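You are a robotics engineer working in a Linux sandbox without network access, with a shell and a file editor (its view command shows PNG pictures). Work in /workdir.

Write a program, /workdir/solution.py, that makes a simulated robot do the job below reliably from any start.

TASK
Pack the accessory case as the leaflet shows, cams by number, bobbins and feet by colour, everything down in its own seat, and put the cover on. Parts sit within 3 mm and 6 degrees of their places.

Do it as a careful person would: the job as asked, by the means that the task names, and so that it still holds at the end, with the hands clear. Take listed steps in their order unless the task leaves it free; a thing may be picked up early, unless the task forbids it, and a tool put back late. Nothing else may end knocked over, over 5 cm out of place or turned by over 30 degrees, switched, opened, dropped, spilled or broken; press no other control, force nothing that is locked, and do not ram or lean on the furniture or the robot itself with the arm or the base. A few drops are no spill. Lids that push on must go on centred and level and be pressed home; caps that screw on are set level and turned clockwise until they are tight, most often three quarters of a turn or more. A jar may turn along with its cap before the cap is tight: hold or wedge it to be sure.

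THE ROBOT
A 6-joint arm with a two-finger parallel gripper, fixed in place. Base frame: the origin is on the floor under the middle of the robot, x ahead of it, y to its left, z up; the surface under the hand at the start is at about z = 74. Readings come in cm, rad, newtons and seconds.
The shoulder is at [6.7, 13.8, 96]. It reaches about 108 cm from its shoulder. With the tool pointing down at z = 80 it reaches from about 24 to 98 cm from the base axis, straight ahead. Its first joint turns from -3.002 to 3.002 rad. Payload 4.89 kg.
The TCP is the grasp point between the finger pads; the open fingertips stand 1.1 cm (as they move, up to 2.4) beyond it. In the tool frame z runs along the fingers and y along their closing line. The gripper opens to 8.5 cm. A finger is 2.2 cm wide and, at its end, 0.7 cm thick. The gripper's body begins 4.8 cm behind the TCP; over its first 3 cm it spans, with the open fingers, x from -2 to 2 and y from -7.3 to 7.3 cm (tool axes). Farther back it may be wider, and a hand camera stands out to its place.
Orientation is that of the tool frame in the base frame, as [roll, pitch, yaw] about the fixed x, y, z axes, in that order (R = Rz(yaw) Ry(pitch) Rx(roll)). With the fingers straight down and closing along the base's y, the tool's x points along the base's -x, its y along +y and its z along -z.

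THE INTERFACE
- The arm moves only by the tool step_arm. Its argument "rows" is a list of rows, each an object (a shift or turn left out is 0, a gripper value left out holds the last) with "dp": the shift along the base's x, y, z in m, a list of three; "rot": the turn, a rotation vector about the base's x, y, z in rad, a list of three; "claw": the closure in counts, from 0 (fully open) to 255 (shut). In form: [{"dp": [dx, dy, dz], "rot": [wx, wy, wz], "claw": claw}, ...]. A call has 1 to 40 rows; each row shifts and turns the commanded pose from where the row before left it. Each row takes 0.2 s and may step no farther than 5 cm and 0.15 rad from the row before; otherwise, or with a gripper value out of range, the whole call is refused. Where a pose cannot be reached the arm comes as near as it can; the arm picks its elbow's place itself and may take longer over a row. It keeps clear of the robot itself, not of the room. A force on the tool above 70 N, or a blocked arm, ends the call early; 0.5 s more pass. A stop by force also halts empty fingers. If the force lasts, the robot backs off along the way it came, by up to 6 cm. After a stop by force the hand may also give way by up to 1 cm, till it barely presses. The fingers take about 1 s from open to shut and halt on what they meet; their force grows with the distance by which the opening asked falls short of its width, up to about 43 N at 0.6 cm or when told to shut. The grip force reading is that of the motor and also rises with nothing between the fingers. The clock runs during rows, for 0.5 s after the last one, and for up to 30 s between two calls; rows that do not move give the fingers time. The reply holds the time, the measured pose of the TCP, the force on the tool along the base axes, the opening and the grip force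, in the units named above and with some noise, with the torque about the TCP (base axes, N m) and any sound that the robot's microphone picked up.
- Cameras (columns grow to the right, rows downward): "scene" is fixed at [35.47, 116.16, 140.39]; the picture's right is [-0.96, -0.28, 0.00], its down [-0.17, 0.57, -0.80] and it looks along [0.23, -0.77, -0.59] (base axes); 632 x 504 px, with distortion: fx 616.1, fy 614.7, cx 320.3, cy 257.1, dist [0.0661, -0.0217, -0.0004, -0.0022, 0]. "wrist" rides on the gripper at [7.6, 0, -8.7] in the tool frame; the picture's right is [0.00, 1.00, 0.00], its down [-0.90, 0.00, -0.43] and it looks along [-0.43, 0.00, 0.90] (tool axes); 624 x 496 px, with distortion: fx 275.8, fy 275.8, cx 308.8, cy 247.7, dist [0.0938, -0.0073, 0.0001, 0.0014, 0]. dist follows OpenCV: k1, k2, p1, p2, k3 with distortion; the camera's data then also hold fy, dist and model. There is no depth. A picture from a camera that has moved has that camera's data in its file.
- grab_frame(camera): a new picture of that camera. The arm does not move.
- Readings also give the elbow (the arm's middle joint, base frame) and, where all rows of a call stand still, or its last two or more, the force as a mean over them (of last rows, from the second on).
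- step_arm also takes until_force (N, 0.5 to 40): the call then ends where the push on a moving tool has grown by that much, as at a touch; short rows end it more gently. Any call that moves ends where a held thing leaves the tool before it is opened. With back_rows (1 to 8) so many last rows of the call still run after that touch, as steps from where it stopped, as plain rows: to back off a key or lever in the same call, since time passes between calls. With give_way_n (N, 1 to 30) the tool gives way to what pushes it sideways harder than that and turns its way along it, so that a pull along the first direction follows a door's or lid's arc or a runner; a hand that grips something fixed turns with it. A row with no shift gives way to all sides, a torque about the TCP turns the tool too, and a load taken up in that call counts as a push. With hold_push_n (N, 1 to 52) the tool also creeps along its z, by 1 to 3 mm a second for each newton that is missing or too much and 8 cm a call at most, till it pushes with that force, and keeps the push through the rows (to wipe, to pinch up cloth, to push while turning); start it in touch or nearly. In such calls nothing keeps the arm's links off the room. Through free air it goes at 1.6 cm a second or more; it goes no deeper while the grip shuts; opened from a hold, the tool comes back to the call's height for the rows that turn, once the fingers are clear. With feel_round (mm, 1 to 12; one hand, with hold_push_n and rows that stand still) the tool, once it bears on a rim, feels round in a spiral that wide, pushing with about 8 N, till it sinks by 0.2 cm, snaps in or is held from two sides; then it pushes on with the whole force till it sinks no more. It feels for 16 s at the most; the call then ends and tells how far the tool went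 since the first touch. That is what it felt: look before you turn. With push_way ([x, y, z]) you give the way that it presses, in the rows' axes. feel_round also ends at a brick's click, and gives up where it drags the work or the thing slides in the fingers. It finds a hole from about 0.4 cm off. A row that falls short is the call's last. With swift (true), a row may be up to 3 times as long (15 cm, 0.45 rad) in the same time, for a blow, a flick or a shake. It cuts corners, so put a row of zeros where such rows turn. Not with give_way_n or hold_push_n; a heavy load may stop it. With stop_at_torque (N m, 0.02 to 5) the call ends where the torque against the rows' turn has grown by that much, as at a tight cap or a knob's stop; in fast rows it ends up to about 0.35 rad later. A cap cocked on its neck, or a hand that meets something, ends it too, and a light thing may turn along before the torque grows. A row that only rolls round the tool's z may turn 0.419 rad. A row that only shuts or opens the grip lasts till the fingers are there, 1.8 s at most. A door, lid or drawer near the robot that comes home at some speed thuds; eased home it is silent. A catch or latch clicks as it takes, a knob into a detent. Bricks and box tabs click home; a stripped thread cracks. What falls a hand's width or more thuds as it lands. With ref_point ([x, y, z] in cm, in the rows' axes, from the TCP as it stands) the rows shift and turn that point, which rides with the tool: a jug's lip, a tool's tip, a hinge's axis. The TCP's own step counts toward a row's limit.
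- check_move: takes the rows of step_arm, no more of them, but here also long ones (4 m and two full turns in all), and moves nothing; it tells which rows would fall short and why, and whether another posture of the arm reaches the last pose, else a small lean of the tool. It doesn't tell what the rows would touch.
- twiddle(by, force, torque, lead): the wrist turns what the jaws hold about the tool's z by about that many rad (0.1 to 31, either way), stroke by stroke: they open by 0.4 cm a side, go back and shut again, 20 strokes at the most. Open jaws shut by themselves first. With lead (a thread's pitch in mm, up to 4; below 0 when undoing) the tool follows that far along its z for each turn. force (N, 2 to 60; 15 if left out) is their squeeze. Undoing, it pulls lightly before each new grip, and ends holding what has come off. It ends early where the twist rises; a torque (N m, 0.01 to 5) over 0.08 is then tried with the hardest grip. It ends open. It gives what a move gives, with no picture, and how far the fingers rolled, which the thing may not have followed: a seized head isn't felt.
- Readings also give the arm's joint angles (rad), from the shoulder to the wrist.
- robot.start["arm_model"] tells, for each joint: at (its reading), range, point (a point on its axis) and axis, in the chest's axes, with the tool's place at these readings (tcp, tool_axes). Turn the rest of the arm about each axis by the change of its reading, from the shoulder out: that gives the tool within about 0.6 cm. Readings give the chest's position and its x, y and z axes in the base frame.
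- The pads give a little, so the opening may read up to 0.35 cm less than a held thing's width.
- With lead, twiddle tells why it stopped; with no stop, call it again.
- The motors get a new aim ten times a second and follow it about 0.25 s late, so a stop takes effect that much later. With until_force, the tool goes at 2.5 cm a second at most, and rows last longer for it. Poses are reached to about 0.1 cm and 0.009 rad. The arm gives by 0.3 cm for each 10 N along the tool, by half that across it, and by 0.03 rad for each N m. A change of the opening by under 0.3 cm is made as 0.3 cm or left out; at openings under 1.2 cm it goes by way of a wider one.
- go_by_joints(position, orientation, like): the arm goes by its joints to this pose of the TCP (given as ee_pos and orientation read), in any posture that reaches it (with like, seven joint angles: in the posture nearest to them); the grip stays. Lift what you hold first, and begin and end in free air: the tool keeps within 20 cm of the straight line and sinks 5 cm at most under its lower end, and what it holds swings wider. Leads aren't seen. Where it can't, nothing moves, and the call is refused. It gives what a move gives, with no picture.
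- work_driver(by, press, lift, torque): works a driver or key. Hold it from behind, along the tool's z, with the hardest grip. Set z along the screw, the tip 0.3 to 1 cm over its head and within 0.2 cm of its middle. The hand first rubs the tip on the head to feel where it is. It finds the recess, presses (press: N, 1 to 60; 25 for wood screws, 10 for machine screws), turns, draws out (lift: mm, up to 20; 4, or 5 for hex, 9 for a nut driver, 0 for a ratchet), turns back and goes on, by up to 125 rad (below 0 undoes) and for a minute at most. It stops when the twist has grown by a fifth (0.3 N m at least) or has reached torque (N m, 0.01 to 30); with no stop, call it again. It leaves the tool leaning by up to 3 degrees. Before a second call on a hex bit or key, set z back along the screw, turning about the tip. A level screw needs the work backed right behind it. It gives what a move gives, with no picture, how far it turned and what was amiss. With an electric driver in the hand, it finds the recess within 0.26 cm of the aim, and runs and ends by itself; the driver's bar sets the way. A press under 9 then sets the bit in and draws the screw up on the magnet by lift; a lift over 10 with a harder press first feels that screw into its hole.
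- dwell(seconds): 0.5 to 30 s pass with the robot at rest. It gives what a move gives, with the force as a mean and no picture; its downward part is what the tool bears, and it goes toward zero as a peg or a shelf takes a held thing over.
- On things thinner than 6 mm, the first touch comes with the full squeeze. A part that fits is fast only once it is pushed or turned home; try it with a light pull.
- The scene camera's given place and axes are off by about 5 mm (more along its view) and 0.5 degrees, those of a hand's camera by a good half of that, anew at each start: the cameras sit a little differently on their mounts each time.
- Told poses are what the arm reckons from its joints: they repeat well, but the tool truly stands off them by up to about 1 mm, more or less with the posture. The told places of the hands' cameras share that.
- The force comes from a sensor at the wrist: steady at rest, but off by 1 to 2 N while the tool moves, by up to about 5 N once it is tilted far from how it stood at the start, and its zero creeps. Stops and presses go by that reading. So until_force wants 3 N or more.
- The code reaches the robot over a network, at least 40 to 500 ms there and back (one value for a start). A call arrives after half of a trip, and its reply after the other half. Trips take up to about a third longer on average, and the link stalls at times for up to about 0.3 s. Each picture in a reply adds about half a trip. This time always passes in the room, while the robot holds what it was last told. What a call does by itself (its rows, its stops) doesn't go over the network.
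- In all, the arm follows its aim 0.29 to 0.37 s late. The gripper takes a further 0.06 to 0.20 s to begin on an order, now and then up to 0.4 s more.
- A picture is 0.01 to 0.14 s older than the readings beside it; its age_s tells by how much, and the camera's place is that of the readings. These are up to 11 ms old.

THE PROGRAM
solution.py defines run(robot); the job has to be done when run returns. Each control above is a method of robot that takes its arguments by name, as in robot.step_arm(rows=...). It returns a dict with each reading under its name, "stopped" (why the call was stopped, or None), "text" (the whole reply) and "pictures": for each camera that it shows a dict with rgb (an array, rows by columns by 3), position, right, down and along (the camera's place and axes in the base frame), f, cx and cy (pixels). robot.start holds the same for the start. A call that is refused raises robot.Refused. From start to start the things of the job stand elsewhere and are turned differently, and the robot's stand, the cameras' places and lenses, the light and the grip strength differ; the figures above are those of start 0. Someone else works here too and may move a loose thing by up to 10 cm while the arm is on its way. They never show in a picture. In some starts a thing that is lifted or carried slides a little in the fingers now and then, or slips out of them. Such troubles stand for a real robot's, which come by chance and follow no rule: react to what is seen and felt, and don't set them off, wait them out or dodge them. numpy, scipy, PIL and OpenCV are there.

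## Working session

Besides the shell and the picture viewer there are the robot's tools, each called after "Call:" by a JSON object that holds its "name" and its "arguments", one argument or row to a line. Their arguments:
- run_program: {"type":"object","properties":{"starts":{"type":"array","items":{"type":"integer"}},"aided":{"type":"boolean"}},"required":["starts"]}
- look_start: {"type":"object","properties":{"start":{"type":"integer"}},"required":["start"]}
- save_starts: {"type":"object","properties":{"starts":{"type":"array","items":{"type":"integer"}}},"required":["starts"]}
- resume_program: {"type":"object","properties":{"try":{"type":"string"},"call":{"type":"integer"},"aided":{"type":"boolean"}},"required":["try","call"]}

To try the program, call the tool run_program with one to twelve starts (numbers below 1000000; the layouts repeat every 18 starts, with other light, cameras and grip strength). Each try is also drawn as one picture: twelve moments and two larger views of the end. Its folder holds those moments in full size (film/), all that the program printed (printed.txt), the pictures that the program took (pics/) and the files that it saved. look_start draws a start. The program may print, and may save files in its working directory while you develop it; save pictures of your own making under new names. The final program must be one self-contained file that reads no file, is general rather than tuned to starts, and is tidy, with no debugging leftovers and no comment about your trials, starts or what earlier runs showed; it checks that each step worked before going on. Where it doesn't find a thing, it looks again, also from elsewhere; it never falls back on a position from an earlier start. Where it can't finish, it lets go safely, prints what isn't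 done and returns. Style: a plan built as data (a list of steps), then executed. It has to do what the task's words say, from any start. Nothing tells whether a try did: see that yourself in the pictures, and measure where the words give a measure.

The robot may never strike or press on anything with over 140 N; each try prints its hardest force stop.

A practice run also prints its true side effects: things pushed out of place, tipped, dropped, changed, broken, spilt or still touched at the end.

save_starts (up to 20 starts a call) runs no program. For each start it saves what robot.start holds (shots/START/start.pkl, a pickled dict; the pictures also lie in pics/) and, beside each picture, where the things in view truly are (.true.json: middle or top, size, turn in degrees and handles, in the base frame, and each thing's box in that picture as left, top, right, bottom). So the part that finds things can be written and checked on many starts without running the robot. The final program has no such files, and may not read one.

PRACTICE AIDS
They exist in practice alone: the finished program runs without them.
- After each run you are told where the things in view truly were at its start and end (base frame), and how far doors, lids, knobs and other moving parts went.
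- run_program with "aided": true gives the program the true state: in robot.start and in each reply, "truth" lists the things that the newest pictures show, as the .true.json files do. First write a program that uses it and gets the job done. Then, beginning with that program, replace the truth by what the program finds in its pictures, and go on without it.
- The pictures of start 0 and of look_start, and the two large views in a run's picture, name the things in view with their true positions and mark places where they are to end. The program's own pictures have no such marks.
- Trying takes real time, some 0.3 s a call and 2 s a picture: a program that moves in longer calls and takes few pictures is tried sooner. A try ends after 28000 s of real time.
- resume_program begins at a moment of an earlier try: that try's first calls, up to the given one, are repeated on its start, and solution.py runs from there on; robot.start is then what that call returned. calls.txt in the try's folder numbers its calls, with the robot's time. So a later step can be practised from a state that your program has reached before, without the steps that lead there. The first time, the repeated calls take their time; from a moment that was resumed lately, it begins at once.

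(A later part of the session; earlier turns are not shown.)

```bash
cd /workdir && cat src/p7_planner.py src/p8_scout.py tail_z.py tail_d.py
```

```text
# ------------------------------------------------------------------------------- choosing a grip

@dataclass
class Transfer:
    """One grip that takes a thing to a goal.

    approach: the tool's pose in the thing's frame before the fingers close, and opening their gap then.
    hold: the thing's pose in the tool frame once they have closed.
    goal: its pose at the end, in the frame of the thing named by onto.
    """
    grip: Grip
    approach: np.ndarray
    opening: float
    hold: np.ndarray
    goal: np.ndarray
    onto: str


def grasps(grip):
    """Tool poses in the thing's frame, in all directions about the closing line."""
    for y in circle(0, 0, 0, 1, 24, -np.pi / 24, 47 * np.pi / 24) if grip.axis is None else (grip.axis, -grip.axis):
        for k in range(24):
            z = turn(y * k * np.pi / 12) @ -Z
            yield pose(grip.point + z * (grip.depth - tip_reach(grip.width)), np.c_[np.cross(y, z), y, z])


def rough_grips(kind, T):
    """Grips across the thing as it lies, closing along all level directions."""
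    centre, usual = kind.shape.centre_of_mass, kind.grips[0]
    least = np.ptp(kind.shape.vertices, axis=0).min() - usual.squeeze
    for axis in circle(0, 0, 0, 1, 12, 0, np.pi) @ T[:3, :3]:
        offsets = kind.shape.skin - centre
        spans = offsets[abs(offsets @ np.cross(T[2, :3], axis)) < PAD_HALF + 0.3] @ axis
        width = float(np.ptp(spans))
        if width < OPEN_GAP - 1:
            yield Grip(centre + axis * (spans.min() + width / 2), axis, width, 0.6, width - least, True)


class Planner:
    """Chooses transfers. failed maps a thing's name to the approaches that did not work."""

    RELEASE = 0.55
    ALL_ROUND = np.arange(24) * np.pi / 12
    SHIFTS = np.array(sorted(corners((0, -0.3, 0.3, -0.6, 0.6, -0.9, 0.9), (0,), -np.arange(6) * 0.15), key=norm))
    SKEWS = [(0,), (0.26, -0.26, 0.52, -0.52, 0.78, -0.78)]

    def __init__(self, world):
        self.world, self.risks, self.failed = world, {}, defaultdict(list)

    def options(self, kind, T, grips, attitudes, most_lean):
        """(cost, grip, tool pose in the thing's frame, attitude at the end) for the grasps that suit both attitudes."""
        for number, grip in enumerate(grips):
            half = grip.width / 2 + 0.8
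            shifts = self.SHIFTS[-self.SHIFTS[:, 2] < grip.depth]
            tips = corners((-PAD_HALF, PAD_HALF), (-half, half), (tip_reach(grip.width),)) + shifts[:, None]
            for G in grasps(grip):
                if -T[2, :3] @ G[:3, 2] < np.cos(most_lean) or abs(T[2, :3] @ G[:3, 1]) > 0.6:
                    continue
                base = 0.3 * (grip.width if grip.rough else number) + 0.02 * norm(rotvec(inv(self.world.arm.aim) @ T @ G))
                base -= 0.1 * (kind.shape.middle - grip.point) @ G[:3, 0]
                base += sum(0.4 * np.exp(-(norm(rotvec(inv(G) @ old)) / 0.4) ** 2) for old in self.failed[kind.name])
                for extra, end in attitudes(G):
                    ups = np.array([T[2, :3], end[2, :3]])
                    leans, slants = np.arccos(np.clip(-ups @ G[:3, 2], -1, 1)), abs(ups @ G[:3, 1])
                    if leans.max() <= most_lean and slants.max() <= 0.6:
                        cost = base + extra + leans ** 2 @ (1, 1.5) + 3 * slants @ slants
                        clear = ((carry(G, tips) @ ups.T).min(1) > (kind.shape.vertices @ ups.T).min(0) + 0.12).all(1)
                        for shift in shifts[clear][:5]:
                            yield cost + 0.4 * shift @ shift, grip, G @ pose(shift), end

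    def risk(self, tool, gap, load=None, skip=()):
        """A cost for how near the hand comes to things, here and on its way down; infinite where it cannot come."""
        key = (tuple(tool.round(2).ravel()), gap, skip)
        if key not in self.risks:
            risk = 0
            for up, wanted in ((0, 0.25), (1.0, 0.65), (3.0, 0.65)):
                if risk < np.inf:
                    room = self.world.clearance(hand_shape(gap), shifted(tool, Z * up), skip, wanted)
                    risk += 0.4 * (1 - room / wanted) ** 2 if room > 0.12 else np.inf
            if risk < np.inf and any(self.world.reaches(T) is None for T in (self.world.raised(tool, gap, load), tool)):
                risk = np.inf
            self.risks[key] = risk
        return self.risks[key]

    def approach(self, T, grip, G, skews):
        """The risk, the approach and the opening that suit a grasp best; the pads undo a skew as they close."""
        best, point = (np.inf, None, None), carry(T, grip.point)
        for skew, room in itertools.product(skews, (1.4, 1.0, 0.65)):
            if best[0] > abs(skew) + 0.05:
                tool = pose(point, turn(Z * skew)) @ shifted(T @ G, -point)
                gap = min(OPEN_GAP, grip.width + room)
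                best = min(best, (abs(skew) + self.risk(tool, gap), inv(T) @ tool, gap), key=lambda item: item[0])
        return best

    def transfer(self, kind, options, places, onto, skews):
        """The best transfer among the options, or None. places(attitude) gives the costs and poses at the end."""
        T, best, least = self.world.pose(kind.name), None, np.inf
        for cost, grip, G, attitude in sorted(options, key=lambda item: item[0]):
            if cost >= least:
                break
            hold = inv(G)
            if hand_shape(grip.width + 0.3).distance(carry(hold, kind.shape.skin)).min() < 0.08:
                continue
            risk, approach, opening = self.approach(T, grip, G, skews)
            if cost + risk >= least:
                continue
            ends = [(extra + 0.02 * norm(rotvec(inv(T) @ end)), end) for extra, end in places(attitude)]
            for extra, end in sorted(ends, key=lambda item: item[0]):
                if cost + risk + extra >= least:
                    break
                total = cost + risk + extra + self.risk(end @ G, grip.width + self.RELEASE, (kind.shape, hold), (kind.name,))
                if total < least:
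                    best, least = Transfer(grip, approach, opening, hold, inv(self.world.pose(onto)) @ end, onto), total - 0.03
        return best

    def to_pose(self, kind, goal, onto, skews):
        """A transfer to a pose in the frame of the tray or the board."""
        ends = [(0, end) for end in kind.twins(self.world.pose(onto) @ goal)]
        options = self.options(kind, self.world.pose(kind.name), kind.grips, lambda G: ends, 0.6)
        return self.transfer(kind, options, lambda end: [(0, about_middle(kind, end, np.r_[0, 0, 0, Z * spin]))
                                                         for spin in (self.ALL_ROUND if kind.spins else [0])], onto, skews)

    def to_rest(self, kind, spots, rough, skews):
        """A transfer to a free spot of the board, where the thing stands upright or can be stood up the next time."""
        T, board = self.world.pose(kind.name), self.world.pose("board")

        def attitudes(G):
            for lean in np.arange(-6, 7) * 0.175:
                end = kind.grounded(turn(Y * lean) @ DOWN @ G[:3, :3].T)
                if rough:
                    yield 0, end
                elif kind.rights_itself(end):
                    yield 1.5 * kind.tilt(end) ** 2, end
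                elif kind.off_rest(end) < 0.2:
                    yield 3 + 2 * kind.tilt(end), end

        def places(attitude):
            for (number, spot), spin in itertools.product(enumerate(spots), self.ALL_ROUND):
                end = board @ pose(spot, turn(Z * spin)) @ attitude
                if rough or kind.rights_itself(attitude) or abs(end[2, 2]) > 0.99:
                    yield 0.05 * number, end
                elif kind.difference(T, end)[0] > 4 or kind.difference(T, end)[1] > 0.4:
                    top = unit(end[:3, 2] * (1, 1, 0))
                    leaning = turn(Z * np.arctan2(-top[1], -top[0])) @ turn(Y * -0.8) @ DOWN
                    yield 0.05 * number + self.risk(pose(carry(board, spot) + Z * 3.5, leaning), 3.0, None, (kind.name,)), end

        grips = list(rough_grips(kind, T)) if rough else kind.grips
        return self.transfer(kind, self.options(kind, T, grips, attitudes, 1.15), places, "board", skews)

    def first(self, ways):
        self.risks = {}
        for way, *arguments in ways:
            found = way(*arguments)
            if found:
                return found
        raise Trouble("no grip fits")

    def plan(self, kind, spots, vague):
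        """A part's next transfer: to its seat if it stands upright, else to a rest that is better than its own."""
        upright = kind.tilt(self.world.pose(kind.name)) < 0.1
        ways = [way for skews in self.SKEWS
                for way in [(self.to_pose, kind, kind.seat, "tray", skews)] * upright + [(self.to_rest, kind, spots, False, skews)]]
        rough = [(self.to_rest, kind, spots, True, self.SKEWS[0])]
        return self.first(rough + ways if vague or len(self.failed[kind.name]) % 3 == 2 else ways + rough)

    def plan_cover(self, goal, onto):
        return self.first([(self.to_pose, KINDS["cover"], goal, onto, skews) for skews in self.SKEWS])


# ------------------------------------------------------------------------------ looking and finding

class Scout:
    """Moves the camera about and keeps the world up to date.

    doubts maps each thing that has to be found anew to the place where it may be, or to None.
    vague names the parts that lie askew on the tray, where a pose is hard to make out.
    load is the (shape, pose in the tool frame) of what the fingers hold.
    """

    SURVEYS = [(0.0, 0.3, [(-13, -28), (-13, 0), (-13, 28), (8, 30), (8, 0), (8, -30)]),
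               (0.7, 0.45, [(10, -30), (14, -10), (8, 12), (5, 34), (-10, 36), (-24, 20), (-10, 8), (-24, -5),
                            (-12, -28)])]

    def __init__(self, robot):
        self.robot, self.arm = robot, Arm(robot)
        self.world = World(self.arm)
        self.finder = Finder(self.world)
        self.told_mount = self.mount = inv(self.arm.tool) @ View(robot.start["pictures"]["wrist"]).camera
        self.overview, self.doubts, self.vague, self.load = [], dict.fromkeys(KINDS), set(), None

    def look(self):
        view = View(self.robot.grab_frame(camera="wrist")["pictures"]["wrist"])
        view.attach(view.camera @ inv(self.told_mount), self.arm.gap, self.mount)
        self.arm.correct(view.tool)
        return view

    def travel(self, goal):
        self.arm.go(self.world.route(goal, self.arm.gap, self.load))

    def screens(self, view, *skip):
        """All that can hide a thing in a picture."""
        held = [] if self.load is None else [(self.load[0], view.tool @ self.load[1])]
        return self.world.others("board", *skip) + held

    def look_at(self, target, distance, directions, skip=()):
        """Pictures of a place from about these (azimuth, slope) directions, as far as the arm gets there."""
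        views = []
        for azimuth, slope in directions:
            for tool in itertools.islice(self.world.viewpoints(target, distance, azimuth, slope, self.mount, skip), 12):
                if all(norm((tool @ self.mount - view.camera)[:3, 3]) > 0.3 * distance for view in views):
                    try:
                        self.travel(tool)
                    except Trouble:
                        continue
                    if self.arm.gap < OPEN_GAP - 0.5:
                        self.arm.fingers(OPEN_GAP)
                    views.append(self.look())
                    break
        return views

    def look_at_tray(self, distance, directions):
        tray = self.world.pose("tray")
        return self.look_at(tray[:3, 3], distance, [(heading(tray) + aside, slope) for aside, slope in directions], KINDS)

    def survey(self, azimuth, slope, spots):
        board = self.world.pose("board")
        return [view for spot in spots
                for view in self.look_at(carry(board, (*spot, 0)), 32, [(heading(board) + azimuth, slope)], ["cover"])]

    def furnish(self, board):
        self.world.put("board", BOARD, board)
        for name, (shape, at) in FURNITURE.items():
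            self.world.put(name, shape, board @ pose((*at, -BOARD_HEIGHT)))

    def spot_tray(self):
        """Find the tray roughly, in the fixed camera's picture or else with the hand camera swung round."""
        views, home = [View(self.robot.start["pictures"]["scene"])], self.arm.aim
        for swing_by in (0.0, 0.5, 1.0, -0.5, None):
            score, tray = find_from_above(views, TRAY, TABLE + BOARD_HEIGHT + TRAY_HEIGHT, 0, "mat", home[:3, 3], 0.5,
                                          np.arange(0, 2 * np.pi, 0.1))
            if score > 0.5:
                self.world.put("tray", TRAY, tray)
                self.furnish(tray @ pose((0, 5.5, -TRAY_HEIGHT), turn(Z * np.pi / 2)))
                return
            if swing_by is not None:
                self.arm.move(pose(R=turn(Z * swing_by)) @ home, 3)
                views = [self.look()]
        raise Trouble("the tray is not to be seen")

    def find_board(self, views):
        tray, board = self.world.pose("tray"), self.world.pose("board")
        height = tray[2, 3] - TRAY_HEIGHT
        _, rough = find_from_above(views, BOARD, height, 0, "wood", tray[:3, 3], 1.0,
                                   heading(board) + np.arange(-0.3, 0.31, 0.03))
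        fits = [fit_big(BOARD, shifted(T, Z * (height - T[2, 3])), views, self.world.others("board", *FURNITURE))
                for T in (board, rough) if T is not None]
        self.furnish(max(fits, key=lambda fit: fit[1])[0])

    def find_cover(self, views):
        """Returns whether the pictures show the cover, flat on the board or else resting on something."""
        shape, board = KINDS["cover"].shape, self.world.pose("board")
        screens = [self.world.things[name] for name in FURNITURE]
        T, share = None, 0
        if views and "cover" in self.world.things and self.world.over_tray(self.world.pose("cover")[:3, 3], 6):
            T, share = self.finder.gauge(KINDS["cover"], views, self.world.pose("cover"))
        for lift in (0, 1.5, 3.5):
            _, rough = find_from_above(views, shape, board[2, 3] + lift, 6.6, "mat", board[:3, 3], 0.5,
                                       np.arange(0, np.pi, 0.05), screens)
            fit = (None, 0, 0) if rough is None else fit_big(shape, rough, views, screens, level=lift == 0)
            if fit[1] > share + 0.03:
                T, share, _ = fit
            if share > 0.55 and not self.world.over_tray(T[:3, 3], 6):
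                break
        if share > Finder.SEEN:
            self.world.put("cover", shape, T)
            self.doubts.pop("cover", None)
        return share > Finder.SEEN

    def watch_cover(self, view):
        """Doubt the cover's place if a picture that should show it does not, since the hand has to keep off it."""
        if "cover" in self.world.things:
            _, share, count = fit_big(*self.world.things["cover"], [view], self.screens(view, "cover"), near=True)
            if count > 80 and share < 0.25:
                self.doubts["cover"] = None

    def calibrate(self):
        """Look at the tray from all round, to find its exact place and the camera's true place on the hand."""
        for aside in (0.0, 0.3):
            views = self.look_at_tray(24, np.array([(0.1, 0.3), (0.8, 0.7), (1.57, 0.15), (2.3, 0.7), (3.1, 0.3)]) + (aside, 0))
            tray = self.world.pose("tray")
            _, tray = find_from_above(views, TRAY, tray[2, 3], 0, "mat", tray[:3, 3], 0.4,
                                      heading(tray) + np.arange(-0.6, 0.61, 0.03))
            if len(views) > 2 and tray is not None:
                sightings = [Sighting(view, TRAY, lambda x, view=view: (view.camera @ twist(x[6:]), tray @ twist(x)),
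                                      self.screens(view, "tray")) for view in views]
                x, share, _ = fit_edges(sightings, [1, 1, 0.5, FIXED, FIXED, 0.1] + [0.4] * 3 + [0.01] * 3,
                                        (12, 8, 6, 4, 3, 2, 2, 1.5))
                if share > 0.45:
                    self.mount = self.mount @ twist(x[6:])
                    self.world.put("tray", TRAY, tray @ twist(x))
                    return views
        raise Trouble("the tray's seats are not to be made out")

    def find_case(self):
        """Find the tray, the board and the cover."""
        self.spot_tray()
        views = self.survey(*self.SURVEYS[0])
        self.find_board(views)
        if not self.find_cover(views):
            self.seek(KINDS["cover"])
        close = self.calibrate()
        self.overview = views + close
        for view in self.overview:
            view.attach(view.tool, view.gap, self.mount)
        self.find_board(views)
        self.find_cover(self.overview)
        self.finder.set_balance(close)

    def find_parts(self):
        """Find the parts in the overview, the most distinct ones first; look closer where that leaves a doubt."""
        for name in SEARCH_ORDER:
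            kind = KINDS[name]
            T, score = self.finder.search(kind, self.overview)
            if score > Finder.LIKELY:
                self.world.put(name, kind.shape, T)
                self.doubts[name] = carry(T, kind.shape.middle)
            if score > Finder.SURE:
                del self.doubts[name]
        for name in SEARCH_ORDER:
            try:
                self.seek(KINDS[name])
            except Trouble as trouble:
                print(f"{name}: {trouble}")

    def in_seat(self, kind):
        """Whether a thing is known to be at its place, all the way down and the right way round."""
        return kind.name not in self.doubts and kind.sits(inv(self.world.pose("tray")) @ self.world.pose(kind.name))

    def doubt(self, kind):
        if kind.name in self.world.things:
            self.doubts[kind.name] = carry(self.world.pose(kind.name), kind.shape.middle)

    def confirm(self, kind, views):
        """Whether the pictures show a part, which should be in its seat, down in it. If not, it is doubted."""
        tray = self.world.pose("tray")
        if not views or kind.name not in self.world.things or not kind.sits(inv(tray) @ self.world.pose(kind.name)):
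            return False
        T = self.finder.verify(kind, views, self.world.pose(kind.name))
        if T is None or not kind.sits(inv(tray) @ T):
            self.doubt(kind)
            return False
        self.doubts.pop(kind.name, None)
        return True

    def inspect(self, kind, point):
        """Look closely at a place from two sides. Returns whether the thing is there."""
        outward = np.arctan2(point[1], point[0])
        views = self.look_at(point, 22, [(outward - 0.9, 0.5), (outward + 0.9, 0.5)], [kind.name])
        if self.confirm(kind, views):
            return True
        T, score = self.finder.search(kind, views, point)
        others = []
        if views and kind.name in self.world.things and norm(self.world.pose(kind.name)[:3, 3] - point) < 4:
            others.append(self.finder.refine(kind, views, self.world.pose(kind.name), True))
        if max([score] + [better for _, better in others]) < Finder.SURE + 0.1 and len(views) > 1:
            others.append(self.finder.search(kind, views, point, True))
        T, score = max([(T, 1.12 * score)] + others, key=lambda item: item[1])
        if score <= Finder.FAIR:
            return False
        self.vague.discard(kind.name)
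        if len(views) > 1 and self.world.over_tray(T[:3, 3], 0):
            T, _ = self.finder.gauge(kind, views, T)
            if kind.off_rest(T) > 0.15 and score < Finder.SURE:
                self.vague.add(kind.name)
        self.world.put(kind.name, kind.shape, T)
        del self.doubts[kind.name]
        return True

    def outlooks(self, hint):
        """Sets of new pictures: about the hint, then of the whole bench."""
        if hint is not None:
            outward = np.arctan2(hint[1], hint[0])
            yield self.look_at(hint, 32, [(outward + 1.0, 0.35), (outward - 1.0, 0.35)], ["cover"])
        for survey in self.SURVEYS:
            yield self.survey(*survey)

    def seek(self, kind):
        """Find a thing if its place is in doubt."""
        if kind.name not in self.doubts:
            return
        hint = self.doubts[kind.name]
        if kind.name == "cover":
            found = any(self.find_cover(views) for views in self.outlooks(hint))
        else:
            found = hint is not None and self.inspect(kind, hint) or any(
                self.inspect(kind, point) for views in self.outlooks(hint) for point in self.finder.leads(kind, views))
        if not found:
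            raise Trouble("it is not to be found")

    def follow_tray(self, views, unless_within=0.0):
        """Fit the tray anew, since it is loose; if it has gone from its place, look for it from higher up."""
        old = self.world.pose("tray")
        T, share, count = fit_big(TRAY, old, views, self.screens(views[0], "tray") if views else [], near=True)
        for _ in range(2):
            if share < Finder.SEEN or count < 100:
                self.arm.move(shifted(self.arm.aim, Z * 7), 2.5)
                view = self.look()
                screens = self.screens(view, "tray", *PARTS)
                _, rough = find_from_above([view], TRAY, old[2, 3], 0, "mat", old[:3, 3], 0.4,
                                           np.arange(0, 2 * np.pi, 0.05), screens)
                T, share, count = fit_big(TRAY, old if rough is None else rough, [view], screens)
        if share < Finder.SEEN or count < 100:
            raise Trouble("the tray is not to be seen")
        if abs(carry(T, TRAY.vertices) - carry(old, TRAY.vertices)).max() > unless_within:
            self.world.move_tray(T)

    def free_spots(self, kind):
        """A few bare places on the board, in its frame, that are easy to reach and not far from the thing."""
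        board, spots = self.world.pose("board"), []
        probe = turned((0.3, 4.5, 6, 4.5, None))
        disc = np.vstack([circle(0, 0, 0, r, 16) for r in (0.7, 1.8, 3.0)])
        thing = self.world.pose(kind.name)[:3, 3] if self.load is None else self.arm.tool[:3, 3]

        def effort(spot):
            point = carry(board, spot)
            return 0.25 * norm(point - thing) + abs(norm(point[:2]) - 68)

        for spot in sorted(corners(np.arange(-11, 10, 2), np.arange(-35, 36, 2), (0,)), key=effort):
            T = board @ pose(spot)
            if (all(norm(spot - other) > 9 for other in spots) and self.world.clearance(probe, T, (kind.name,), 0.2) > 0
                    and self.finder.is_bare(self.overview, carry(T, disc))):
                spots.append(spot)
                if len(spots) == 5:
                    break
        return spots


# --------------------------------------------------------------------------------------- the plan

@dataclass
class Step:
    """needs: the title of an earlier step that must have worked."""
    title: str
    action: callable
    arguments: tuple = ()
    needs: str = None


PLAN = [
    Step("find the case", Packer.find_case),
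    Step("find the parts", Packer.find_parts, needs="find the case"),
    *[Step(f"pack the {name}", Packer.pack, (name,), needs="find the parts") for name in PARTS],
    Step("check the parts", Packer.check_parts, needs="find the parts"),
    Step("put the cover on", Packer.close, needs="check the parts"),
    Step("take the hand away", Packer.withdraw, needs="find the case"),
]


def run(robot):
    packer, done = Packer(robot), {None}
    for step in PLAN:
        try:
            if step.needs in done:
                step.action(packer, *step.arguments)
                done.add(step.title)
        except Trouble as trouble:
            print(f"Could not {step.title}: {trouble}")
    left = [name for name, kind in KINDS.items() if not packer.in_seat(kind)]
    print("Not done: " + ", ".join(left) if left else "The case is packed and its cover is on.")


# DEV: lets parts fall on purpose, to practise finding and taking them again
DROP = dict(left=None)
def _truth(robot):
    return getattr(robot, 'last_truth', None)
_insert, _follow = Packer.insert, Arm.follow
RNG = None
def insert(self, kind, transfer):
    global RNG
    if RNG is None: RNG = np.random.default_rng(int(self.home[0, 3] * 1000) + SEED)
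    if kind.name not in DROP and kind.name in FALLS:
        DROP[kind.name] = True
        DROP['left'] = (kind, RNG.uniform(*WHERE), transfer.grip)
    _insert(self, kind, transfer)
def follow(self, poses, **guards):
    if DROP['left'] is None or guards or len(poses) < 4: return _follow(self, poses, **guards)
    kind, share, grip = DROP['left']; DROP['left'] = None
    start = self.aim[:2, 3]; way = [norm(T[:2, 3] - start) for T in poses]
    k = min(int(np.searchsorted(way, share * way[-1])), len(poses) - 1)
    rows = []
    for i, T in enumerate(poses[:k + 3]):
        rows.append({"dp": ((T[:3, 3] - self.aim[:3, 3]) / 100).tolist(), "rot": rotvec(T[:3, :3] @ self.aim[:3, :3].T).tolist()}); self.aim = T
        if i == k: rows[-1]['claw'] = int(255 * max(0, 1 - (grip.width + 1.0) / OPEN_GAP))
    for i in range(0, len(rows), 40): self.call(rows[i:i + 40])
    self.fingers(grip.width - grip.squeeze); self.aim = self.tool
    print('    DROPPED', kind.name, 'at', poses[k][:3, 3], '[%d]' % SPY.n)
    return 'the held thing left the tool'
Packer.insert, Arm.follow = insert, follow
_pack = Packer.pack
def pack(self, name):
    t = SPY.t
    try: _pack(self, name)
    finally: print('    took', name, '%.0f s' % (SPY.t - t))
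Packer.pack = pack
for _s in PLAN:
    if _s.action.__name__ in ('g', 'pack') and _s.arguments: _s.action = pack
SEED, WHERE, FALLS = 0, (0.35, 0.9), PARTS
```

```bash
cd /workdir && cat src/p2_models.py src/p5_world.py
```

```text
# ------------------------------------------------------------------------------------- the things

PAINTS = {
    "mat": (84, 115, 88), "wood": (180, 141, 98), "plate": (185, 172, 145), "case": (70, 96, 110),
    "white": (212, 210, 198), "red": (172, 48, 42), "blue": (50, 76, 130), "green": (42, 108, 58),
    "yellow": (205, 165, 38), "black": (30, 29, 28), "pink": (205, 100, 135), "teal": (25, 132, 126),
    "orange": (208, 112, 28), "grey": (112, 112, 111), "brass": (126, 99, 48), "brown": (85, 52, 26),
    "oil": (190, 172, 98), "purple": (88, 52, 118), "tan": (130, 108, 72),
}


@dataclass
class Grip:
    """The pads press about the point; an axis of None closes any way across the thing's own z.

    depth: how far the fingertips should pass the point. squeeze: what is asked below the width.
    rough: the grip is not on known faces, and serves only to take the thing out of an awkward place.
    """
    point: tuple
    axis: np.ndarray
    width: float
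    depth: float
    squeeze: float = 1.0
    rough: bool = False


@dataclass(eq=False)
class Kind:
    """A thing to be packed.

    seat: its pose in the tray's frame. entry: how far above the seat it may first touch.
    downs: the directions in its own frame that can point down at rest, the better ones first.
    flip: an axis about which half a turn leaves it the same. spins: any turn about its own z does.
    stand: the height of the stand on which it may wait. numeral: where its number is printed.
    window: whether a foot's sole has a window.
    """
    name: str
    shape: Shape
    seat: np.ndarray
    entry: float
    grips: list
    downs: list
    flip: np.ndarray = None
    spins: bool = False
    stand: float = 0.0
    numeral: tuple = None
    window: bool = None

    @property
    def round(self):
        return self.grips[0].axis is None

    def twins(self, T):
        """The poses that cannot be told from T."""
        return [T] if self.flip is None else [T, T @ half_turn(self.flip, self.shape.middle)]

    def difference(self, T, other):
        """How far apart two poses are, and by what angle; a round thing's spin does not count."""
        angle = min(angle_between(twin[:3, 2], other[:3, 2]) if self.round else norm(rotvec(inv(twin) @ other))
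                    for twin in self.twins(T))
        return norm(carry(T, self.shape.middle) - carry(other, self.shape.middle)), angle

    def sits(self, T):
        """Whether a pose in the tray's frame is the seat's: all the way down and the right way round."""
        for twin in self.twins(T):
            above = (carry(twin, self.shape.vertices) - carry(self.seat, self.shape.vertices))[:, 2]
            aside = norm((carry(twin, self.shape.middle) - carry(self.seat, self.shape.middle))[:2])
            if aside < 0.28 and -0.6 < above.min() <= above.max() < 0.27 and (self.spins or abs(heading(twin)) < 0.08):
                return True
        return False

    def tilt(self, T):
        return min(angle_between(twin[:3, 2], Z) for twin in self.twins(T))

    def rights_itself(self, T):
        """Whether it comes to stand upright when it is let go in this attitude: its weight is well over its base."""
        centre = self.shape.centre_of_mass
        return any(up[2] > 0.2 and self.shape.hull.distance(centre - up * centre[2] / up[2] * (1.7, 1.7, 0.9)) < 0
                   for up in (twin[2, :3] for twin in self.twins(T)))

    def off_rest(self, T):
        """The angle between this attitude and the nearest one in which it can rest."""
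        return min(abs(angle_between(twin[2, :3], Z) - angle_between(np.array(down), -Z)) if self.round
                   else angle_between(-twin[2, :3], np.array(down)) for twin in self.twins(T) for down in self.downs)

    def grounded(self, R):
        """Its pose in this attitude on the plane z = 0, with its middle over the origin."""
        return pose(-R @ self.shape.middle * (1, 1, 0) - Z * (self.shape.vertices @ R[2]).min(), R)

    def rests(self, downs):
        return [self.grounded(turn(swing(np.array(down, float), -Z))) for down in downs]


def cam(paint, lobes):
    shape = Shape(paint, 0.13)
    shape.cone(0, 1.5, 0.8, 1.5, sides=False)
    tooth = [(1.71, -0.13), (1.71, 0.13), (1.545, 0.335), (1.545, 0.665)]
    rim = [(r, (k + share) * 2 * np.pi / lobes) for k in range(lobes) for r, share in tooth]
    shape.solid([(1.65 * np.cos(a), 1.65 * np.sin(a), z) for r, a in rim if r > 1.6 for z in (0.1, 0.7)])
    for face, z in ((0, 0.095), (0.8, 0.705)):
        shape.ring(0, 0, face, 0.435)
        shape.outline([(r * np.cos(a), r * np.sin(a)) for r, a in rim], z)
    return shape


def spool(radius, core, height, hole, paint, flanges):
    shape = Shape(paint)
    shape.cone(0.15, core, height - 0.15, core)
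    for z in (0, height - 0.15):
        shape.cone(z, radius, z + 0.15, radius, paint=flanges, sides=False)
        shape.ring(0, 0, z + 0.075, radius + 0.01)
    for z in (0, height):
        shape.ring(0, 0, z, hole)
    return shape


def foot(paint, openings, roller):
    shape = Shape(paint)
    shape.block((-0.8, 0.8), (-1.54, 0.44), (0, 0.25))
    shape.block((-0.455, 0.455), (0.44, 1.54), (0, 0.25))
    shape.box((-0.45, 0.45), (0.6, 1.4), (0.25, 2.4))
    half = [(0.8, -1.54), (0.8, 0.44), (0.455, 0.44), (0.455, 1.54)]
    for z in (0, 0.25):
        shape.outline(half + [(-x, y) for x, y in half[::-1]], z)
        for x, y0, y1 in openings:
            shape.outline([(-x, y0), (x, y0), (x, y1), (-x, y1)], z)
    for y in (0.87, 1.13):
        shape.line((-0.45, y, 2.4), (0.45, y, 2.4))
    if roller:
        shape.solid([(x, y - 0.75, z + 0.3) for x in (-0.5, 0.5) for y, z, _ in circle(0, 0, 0, 0.3, 8)], "black")
    return shape


def brush():
    shape = Shape("red")
    shape.box((-3.0, 1.25), (-0.5, 0.5), (0.03, 1.37))
    shape.box((1.25, 1.79), (-0.8, 0.8), (0, 1.4), "grey")
    shape.box((1.79, 3.0), (-0.78, 0.78), (0.02, 1.38), "black")
    return shape


def turned(*pieces):
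    """A round thing made of pieces (z0, r0, z1, r1, paint)."""
    shape = Shape()
    for z0, r0, z1, r1, paint in pieces:
        shape.cone(z0, r0, z1, r1, paint=paint)
    for z, r in sorted({end for piece in pieces for end in (piece[0:2], piece[2:4])}):
        shape.ring(0, 0, z, r)
    return shape


def cover():
    shape = Shape("case", 0.4)
    shape.slab(11, 7, 1.08, (0, 6.5))
    for z in (0, 6.5):
        shape.rounded(11, 7, 1.08, z)
    for grow in (0, 0.2):
        shape.rounded(9.65 + grow, 5.63 + grow, 0.66 + grow, 6.6)
    shape.box((-4.68, 4.68), (-0.73, 0.73), (8.25, 9.4), "black")
    for x in (-3.9, 3.9):
        shape.cone(6.6, 0.4, 8.3, 0.4, x, 0, "black", sides=False)
    return shape


CAMS = [("white", 9), ("red", 6), ("blue", 12), ("green", 8), ("yellow", 18)]
BOBBINS = ["black", "pink", "teal", "orange"]
FEET = [("grey", [(0.45, -1.0, -0.55), (0.12, -1.54, -1.0)], False), ("brass", [(0.55, -1.2, -0.3)], True),
        ("white", [(0.15, -1.54, -0.5)], False)]
UPRIGHT, LYING, FLIPPED = (0, 0, -1), (0, 1, 0), (0, 1e-6, 1)
FOOT_DOWNS = [UPRIGHT, (0, 2.15, 0.14), (2.15, 0, 0.35), (-2.15, 0, 0.35), (0, -2.15, 2.14)]

KINDS = {kind.name: kind for kind in [
    *[Kind(f"cam {k + 1}", cam(paint, lobes), pose((4.1 * k - 8.2, 4.2, 0)), 1.2,
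           [Grip((0, 0, z), None, 3.3, 0.25) for z in (0.5, 0.3)], [UPRIGHT, LYING, FLIPPED],
           stand=0.6, numeral=(0, -0.95, 0.8))
      for k, (paint, lobes) in enumerate(CAMS)],
    *[Kind(f"{paint} bobbin", spool(1.05, 0.9, 1.1, 0.3, paint, paint), pose((3.1 * k - 8.6, -0.1, 0)), 1.3,
           [Grip((0, 0, 0.7), None, 2.1, 0.45)], [UPRIGHT, LYING], X, True, 0.5) for k, paint in enumerate(BOBBINS)],
    *[Kind(f"{paint} foot", foot(paint, openings, roller), pose((3.3 * k - 8.6, -4.25, 0)), 0.45,
           [Grip((0, 1.0, 1.8), X, 0.9, 0.8), Grip((0, 1.0, 1.8), Y, 0.8, 0.3)], FOOT_DOWNS,
           window=paint != "white")
      for k, (paint, openings, roller) in enumerate(FEET)],
    Kind("brush", brush(), pose((6.6, -4.4, 0)), 0.45,
         [Grip((-0.15, 0, 1.0), Y, 1.0, 0.35), Grip((0, 0, 0.7), X, 6.0, 0.45)],
         [UPRIGHT, (-0.07, 1, 0), (-0.07, -1, 0)], X),
    Kind("reel", spool(1.5, 1.425, 4.2, 0.43, "brown", "white"), pose((4.4, -0.1, 0)), 3.4,
         [Grip((0, 0, 3.0), None, 3.0, 0.8)], [UPRIGHT, LYING], X, True),
    Kind("needle tube", turned((0, 0.7, 3.6, 0.7, "tan"), (3.6, 0.74, 4.66, 0.74, "purple"),
                               (4.66, 0.74, 5.0, 0.49, "purple")), pose((1.3, -4.2, 0)), 1.2,
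         [Grip((0, 0, 3.7), None, 1.48, 0.8, 0.5), Grip((0, 0, 1.8), None, 1.4, 0.5, 0.5)], [UPRIGHT, LYING], spins=True),
    Kind("oiler", turned((0, 1.2, 3.0, 1.2, "oil"), (3.0, 1.2, 3.6, 0.5, "oil"), (3.6, 0.54, 4.2, 0.54, "red"),
                         (4.2, 0.25, 5.2, 0.12, "red")), pose((8.5, -0.1, 0)), 1.2,
         [Grip((0, 0, 2.3), None, 2.4, 0.7, 0.45), Grip((0, 0, 1.3), None, 2.4, 0.7, 0.45)], [UPRIGHT, LYING], spins=True),
    Kind("cover", cover(), pose((0, 0, -0.8)), 0.8, [Grip((0, 0, 8.8), Y, 1.6, 1.1)], [UPRIGHT], Z),
]}
PARTS = [name for name in KINDS if name != "cover"]
SEARCH_ORDER = ["reel", "oiler", "needle tube", "brush", *PARTS[:9], "brass foot", "white foot", "grey foot"]


def tray():
    """The case's base. Its frame lies on the plate's top; x runs to the right and y to the back."""
    shape = Shape("plate", 0.3)
    shape.slab(11, 7, 1.0, (-1.6, -0.8), "case")
    shape.slab(10.63, 6.63, 0.73, (-0.8, 0))
    shape.rounded(10.63, 6.63, 0.73, 0)
    for z in (-1.6, -0.8):
        shape.rounded(11, 7, 1.0, z)

    def post(name, radius, height, tip, top):
        x, y = KINDS[name].seat[:2, 3]
        shape.cone(0, radius, height, radius, x, y)
        shape.cone(height, radius, top, tip, x, y, sides=False)
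        shape.ring(x, y, 0, radius)
        shape.ring(x, y, top, tip)

    def cup(name, outer, inner):
        x, y = KINDS[name].seat[:2, 3]
        shape.cone(0, outer, 1.2, outer, x, y)
        for z, r in ((0, outer), (1.2, outer), (1.2, inner)):
            shape.ring(x, y, z, r)

    for k in range(len(CAMS)):
        post(f"cam {k + 1}", 0.4, 0.9, 0.26, 1.2)
    for paint in BOBBINS:
        post(f"{paint} bobbin", 0.25, 1.1, 0.15, 1.3)
        x, y = KINDS[f"{paint} bobbin"].seat[:2, 3]
        shape.cone(0, 1.3, 0.01, 1.3, x, y, paint, sides=False)
        shape.ring(x, y, 0, 1.3)
    post("reel", 0.33, 3.1, 0.2, 3.4)
    cup("oiler", 1.57, 1.39)
    cup("needle tube", 1.07, 0.89)
    for paint, _, _ in FEET:
        x = KINDS[f"{paint} foot"].seat[0, 3]
        shape.box((x - 1.14, x + 1.14), (-6.13, -2.36), (0, 0.45))
        shape.block((x - 0.85, x + 0.85), (-5.85, -2.65), (0, 0.451), paint)
        half = [(0.9, -5.9), (0.9, -3.7), (0.555, -3.7), (0.555, -2.6)]
        shape.outline([(x + a, b) for a, b in half] + [(x - a, b) for a, b in half[::-1]], 0.45)
    for wall, z in ((0, 0.45), (0.2, 0.45), (0.2, 0)):
        half = [(3.5 - wall, 0.62), (7.68 - wall, 0.62), (7.68 - wall, 0.92), (9.7 + wall, 0.92)]
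        shape.outline([(a, b + wall - 4.4) for a, b in half] + [(a, -b - wall - 4.4) for a, b in half[::-1]], z)
    shape.block((3.3, 7.48), (-5.22, -3.58), (0, 0.45))
    shape.block((7.48, 9.9), (-5.52, -3.28), (0, 0.45))
    return shape


def board():
    """The green work board. Its frame lies on its top; x runs to the back."""
    shape = Shape("mat", 1.0)
    shape.box((-15.45, 15.45), (-39.95, 39.95), (-BOARD_HEIGHT, 0))
    shape.outline([(15.15, 39.65), (-15.15, 39.65), (-15.15, -39.65), (15.15, -39.65)], 0)
    return shape


def basket():
    shape = Shape()
    shape.slab(11.1, 12.8, 2.2, (0, 6.2))
    shape.solid(np.vstack([corners((-9, 9), (-10, 10), (6,)), corners((-5, 5), (-6, 6), (11,))]))
    return shape


def leaflet():
    shape = Shape()
    shape.solid([(x, y, z) for x, z in ((0, 0), (15.5, 27), (19, 0)) for y in (-22, 22)])
    return shape


TABLE, BOARD_HEIGHT, TRAY_HEIGHT = 74.0, 1.2, 1.6
TRAY, BOARD, STAND = tray(), board(), turned((-0.5, 0.9, 0, 0.9, "wood"), (0, 0.35, 0.7, 0.35, "wood"))
TRAY_BASE = Shape()
TRAY_BASE.solids = TRAY.solids[:2]
FURNITURE = {"leaflet": (leaflet(), (15.7, 1)), "left basket": (basket(), (-4.3, 53.3)),
             "right basket": (basket(), (-4.3, -53.3))}


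# --------------------------------------------------------------------------------------- the room

class World:
    """What is known of the bench: things maps a name to a shape and its pose."""

    TRAVEL_HEIGHT = 6.4

    def __init__(self, arm):
        self.arm = arm
        self.things, self.skins, self.changes = {}, {}, 0

    def put(self, name, shape, T):
        self.changes += 1
        self.things[name] = (shape, T)
        skin = carry(T, shape.skin)
        self.skins[name] = (skin, skin.min(0), skin.max(0))

    def drop(self, name):
        self.changes += 1
        self.things.pop(name, None)
        self.skins.pop(name, None)

    def move_tray(self, T):
        """Give the tray a new pose; what lies on it goes along."""
        change = T @ inv(self.pose("tray"))
        for name in [name for name, (_, P) in self.things.items() if name in KINDS and self.over_tray(P[:3, 3], 0)]:
            self.put(name, KINDS[name].shape, change @ self.pose(name))
        self.put("tray", TRAY, T)

    def pose(self, name):
        return self.things[name][1]

    def others(self, *skip):
        return [thing for name, thing in self.things.items() if name not in skip]

    def screens(self, name):
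        """What can hide a part: the other things, and the board and the tray's base from a little under their tops."""
        sunk = [(shape, shifted(self.pose(base), -0.3 * Z)) for base, shape in (("board", BOARD), ("tray", TRAY_BASE))]
        return self.others(name, "board", "tray") + sunk

    def over_tray(self, point, radius):
        return (abs(carry(inv(self.pose("tray")), point)) - TRAY.vertices.max(0))[:2].max() < radius

    def floors(self, point, radius):
        """The heights of the tray, the board and the table, as far as they lie within a radius of a point."""
        board = self.pose("board")
        outside = (abs(carry(inv(board), point)) - BOARD.vertices.max(0))[:2].max()
        shown = [(self.pose("tray")[2, 3], self.over_tray(point, radius)),
                 (board[2, 3], outside < radius and not self.over_tray(point, -radius)),
                 (board[2, 3] - BOARD_HEIGHT, outside > -radius)]
        return [height for height, near in shown if near]

    def clearance(self, body, T, skip=(), far=3.0):
        """How far a shape at this pose is from the table and the things, up to far."""
        tips = carry(T, body.vertices)
        low, high = tips.min(0) - far, tips.max(0) + far
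        least = min(far, tips[:, 2].min() - self.pose("board")[2, 3] + BOARD_HEIGHT)
        near = [np.zeros((0, 3))]
        for name, (shape, P) in self.things.items():
            skin, skin_low, skin_high = self.skins[name]
            if name in skip or (skin_low > high).any() or (skin_high < low).any():
                continue
            close = tips[((tips > skin_low - far) & (tips < skin_high + far)).all(1)]
            if len(close):
                least = min(least, shape.distance(carry(inv(P), close)).min())
            near.append(skin[((skin > low) & (skin < high)).all(1)])
        near = carry(inv(T), np.vstack(near))
        for solid in body.solids:
            close = near[((near > solid.points.min(0) - least) & (near < solid.points.max(0) + least)).all(1)]
            if len(close):
                least = min(least, solid.distance(close).min())
        return float(least)

    def reaches(self, tool, near=None):
        """The joint angles for this pose, if the wrist and the forearm then keep off the furniture."""
        joints = self.arm.solve(tool, near)
        if joints is not None:
            points = self.arm.forward(joints)[1]
            points = np.vstack([np.linspace(points[2], points[3], 4), points[4:]])
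            tall = [thing for name, thing in self.things.items() if name in FURNITURE or name == "cover"]
            if all(shape.distance(carry(inv(T), points)).min() > 8 for shape, T in tall):
                return joints
        return None

    def viewpoints(self, target, distance, azimuth, slope, mount, skip=()):
        """Poses of the open hand from which the camera sees the target, those nearest the wished direction first."""
        options = [(abs(aside) + 1.5 * abs(tip) + lean + 0.04 * back, azimuth + aside, slope + tip, lean, distance + back)
                   for aside in np.arange(-12, 12) * np.pi / 12 for tip in (0, -0.25, 0.25, 0.5)
                   for lean in (0, 0.25, 0.5) for back in (0, 6, 14) if lean - 0.1 < slope + tip < 1.1]
        around = target + 1.3 * np.array([X, -X, Y, -Y, Z]) + Z * 0.4
        for _, az, slope, lean, distance in sorted(options):
            R = turn(Z * az) @ turn(-Y * (max(0.0, slope - 0.42) + lean)) @ DOWN
            eye = target - distance * np.array([np.sin(slope) * np.cos(az), np.sin(slope) * np.sin(az), -np.cos(slope)])
            tool = pose(eye - R @ mount[:3, 3], R)
            if (np.allclose(self.raised(tool, OPEN_GAP), tool) and self.clearance(hand_shape(OPEN_GAP), tool) > 2.5
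                    and self.reaches(tool) is not None
                    and not any(shape.hides(carry(inv(T), around), carry(inv(T), eye), 0).any()
                                for shape, T in self.others("board", "tray", *skip))):
                yield tool

    def raised(self, tool, gap, load=None, extra=0.0):
        """The pose lifted till the hand and its load, a (shape, pose in the tool frame), pass over all parts."""
        bodies = [(hand_shape(gap), np.eye(4))] + ([load] if load else [])
        lowest = min(carry(tool @ hold, shape.vertices)[:, 2].min() for shape, hold in bodies)
        return shifted(tool, Z * max(0, self.pose("board")[2, 3] + self.TRAVEL_HEIGHT + extra - lowest))

    def hover(self, tool, gap, load=None):
        """The pose lifted till nothing stands between the fingers or near the load."""
        tool = self.raised(tool, gap, load)
        bodies = [(hand_shape(0), np.eye(4))] + ([load] if load else [])
        for _ in range(12):
            if all(self.clearance(shape, tool @ hold, (), 0.8) >= 0.8 for shape, hold in bodies):
                break
            tool = shifted(tool, Z * 0.7)
        return tool

    def route(self, goal, gap, load=None):
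        """Poses that lead up, across and down to the goal."""
        start, first, last = self.arm.aim, self.arm.joints, self.reaches(goal)
        if last is None:
            raise Trouble("the place is out of reach")
        bodies = [(hand_shape(gap), np.eye(4))] + ([load] if load else [])

        def room(T):
            return min(self.clearance(shape, T @ hold) for shape, hold in bodies)

        shift = goal[:3, 3] - start[:3, 3]
        n = int(max(norm(shift) / 3.5, abs(last - first)[3:].sum() / 0.13,
                    norm(rotvec(goal[:3, :3] @ start[:3, :3].T)) / 0.1)) + 1
        shares = np.cumsum(np.minimum(1, 0.5 * np.minimum(np.arange(1, n + 3), np.arange(n + 2, 0, -1))))
        across = [pose(start[:3, 3] + s * shift, self.arm.forward(first + s * (last - first))[0][:3, :3])
                  for s in shares[:-1] / shares[-1]]
        preferred = 5 if load is None and norm(shift) > 12 else 0
        for extra in sorted((0, 1.5, 3, 5, 7, 10, 14, 19), key=lambda extra: extra != preferred):
            way = [self.raised(T, gap, load, extra) for T in [start] + across + [goal]]
            wanted = min(1.5, 0.8 * room(way[0]), 0.8 * room(way[-1]))
            if all(room(T) >= wanted for T in way):
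                legs = [(a, b) for a, b in zip([start] + way, way + [goal]) if not np.allclose(a, b)]
                poses = [T for a, b in legs for T in line(a, b, 2.5 if norm((b - a)[:2, 3]) < 0.1 else 4.5)] or [goal]
                joints = first
                for T in poses:
                    joints = None if joints is None else self.reaches(T, joints)
                if joints is not None:
                    return poses
        raise Trouble("there is no free way")
```

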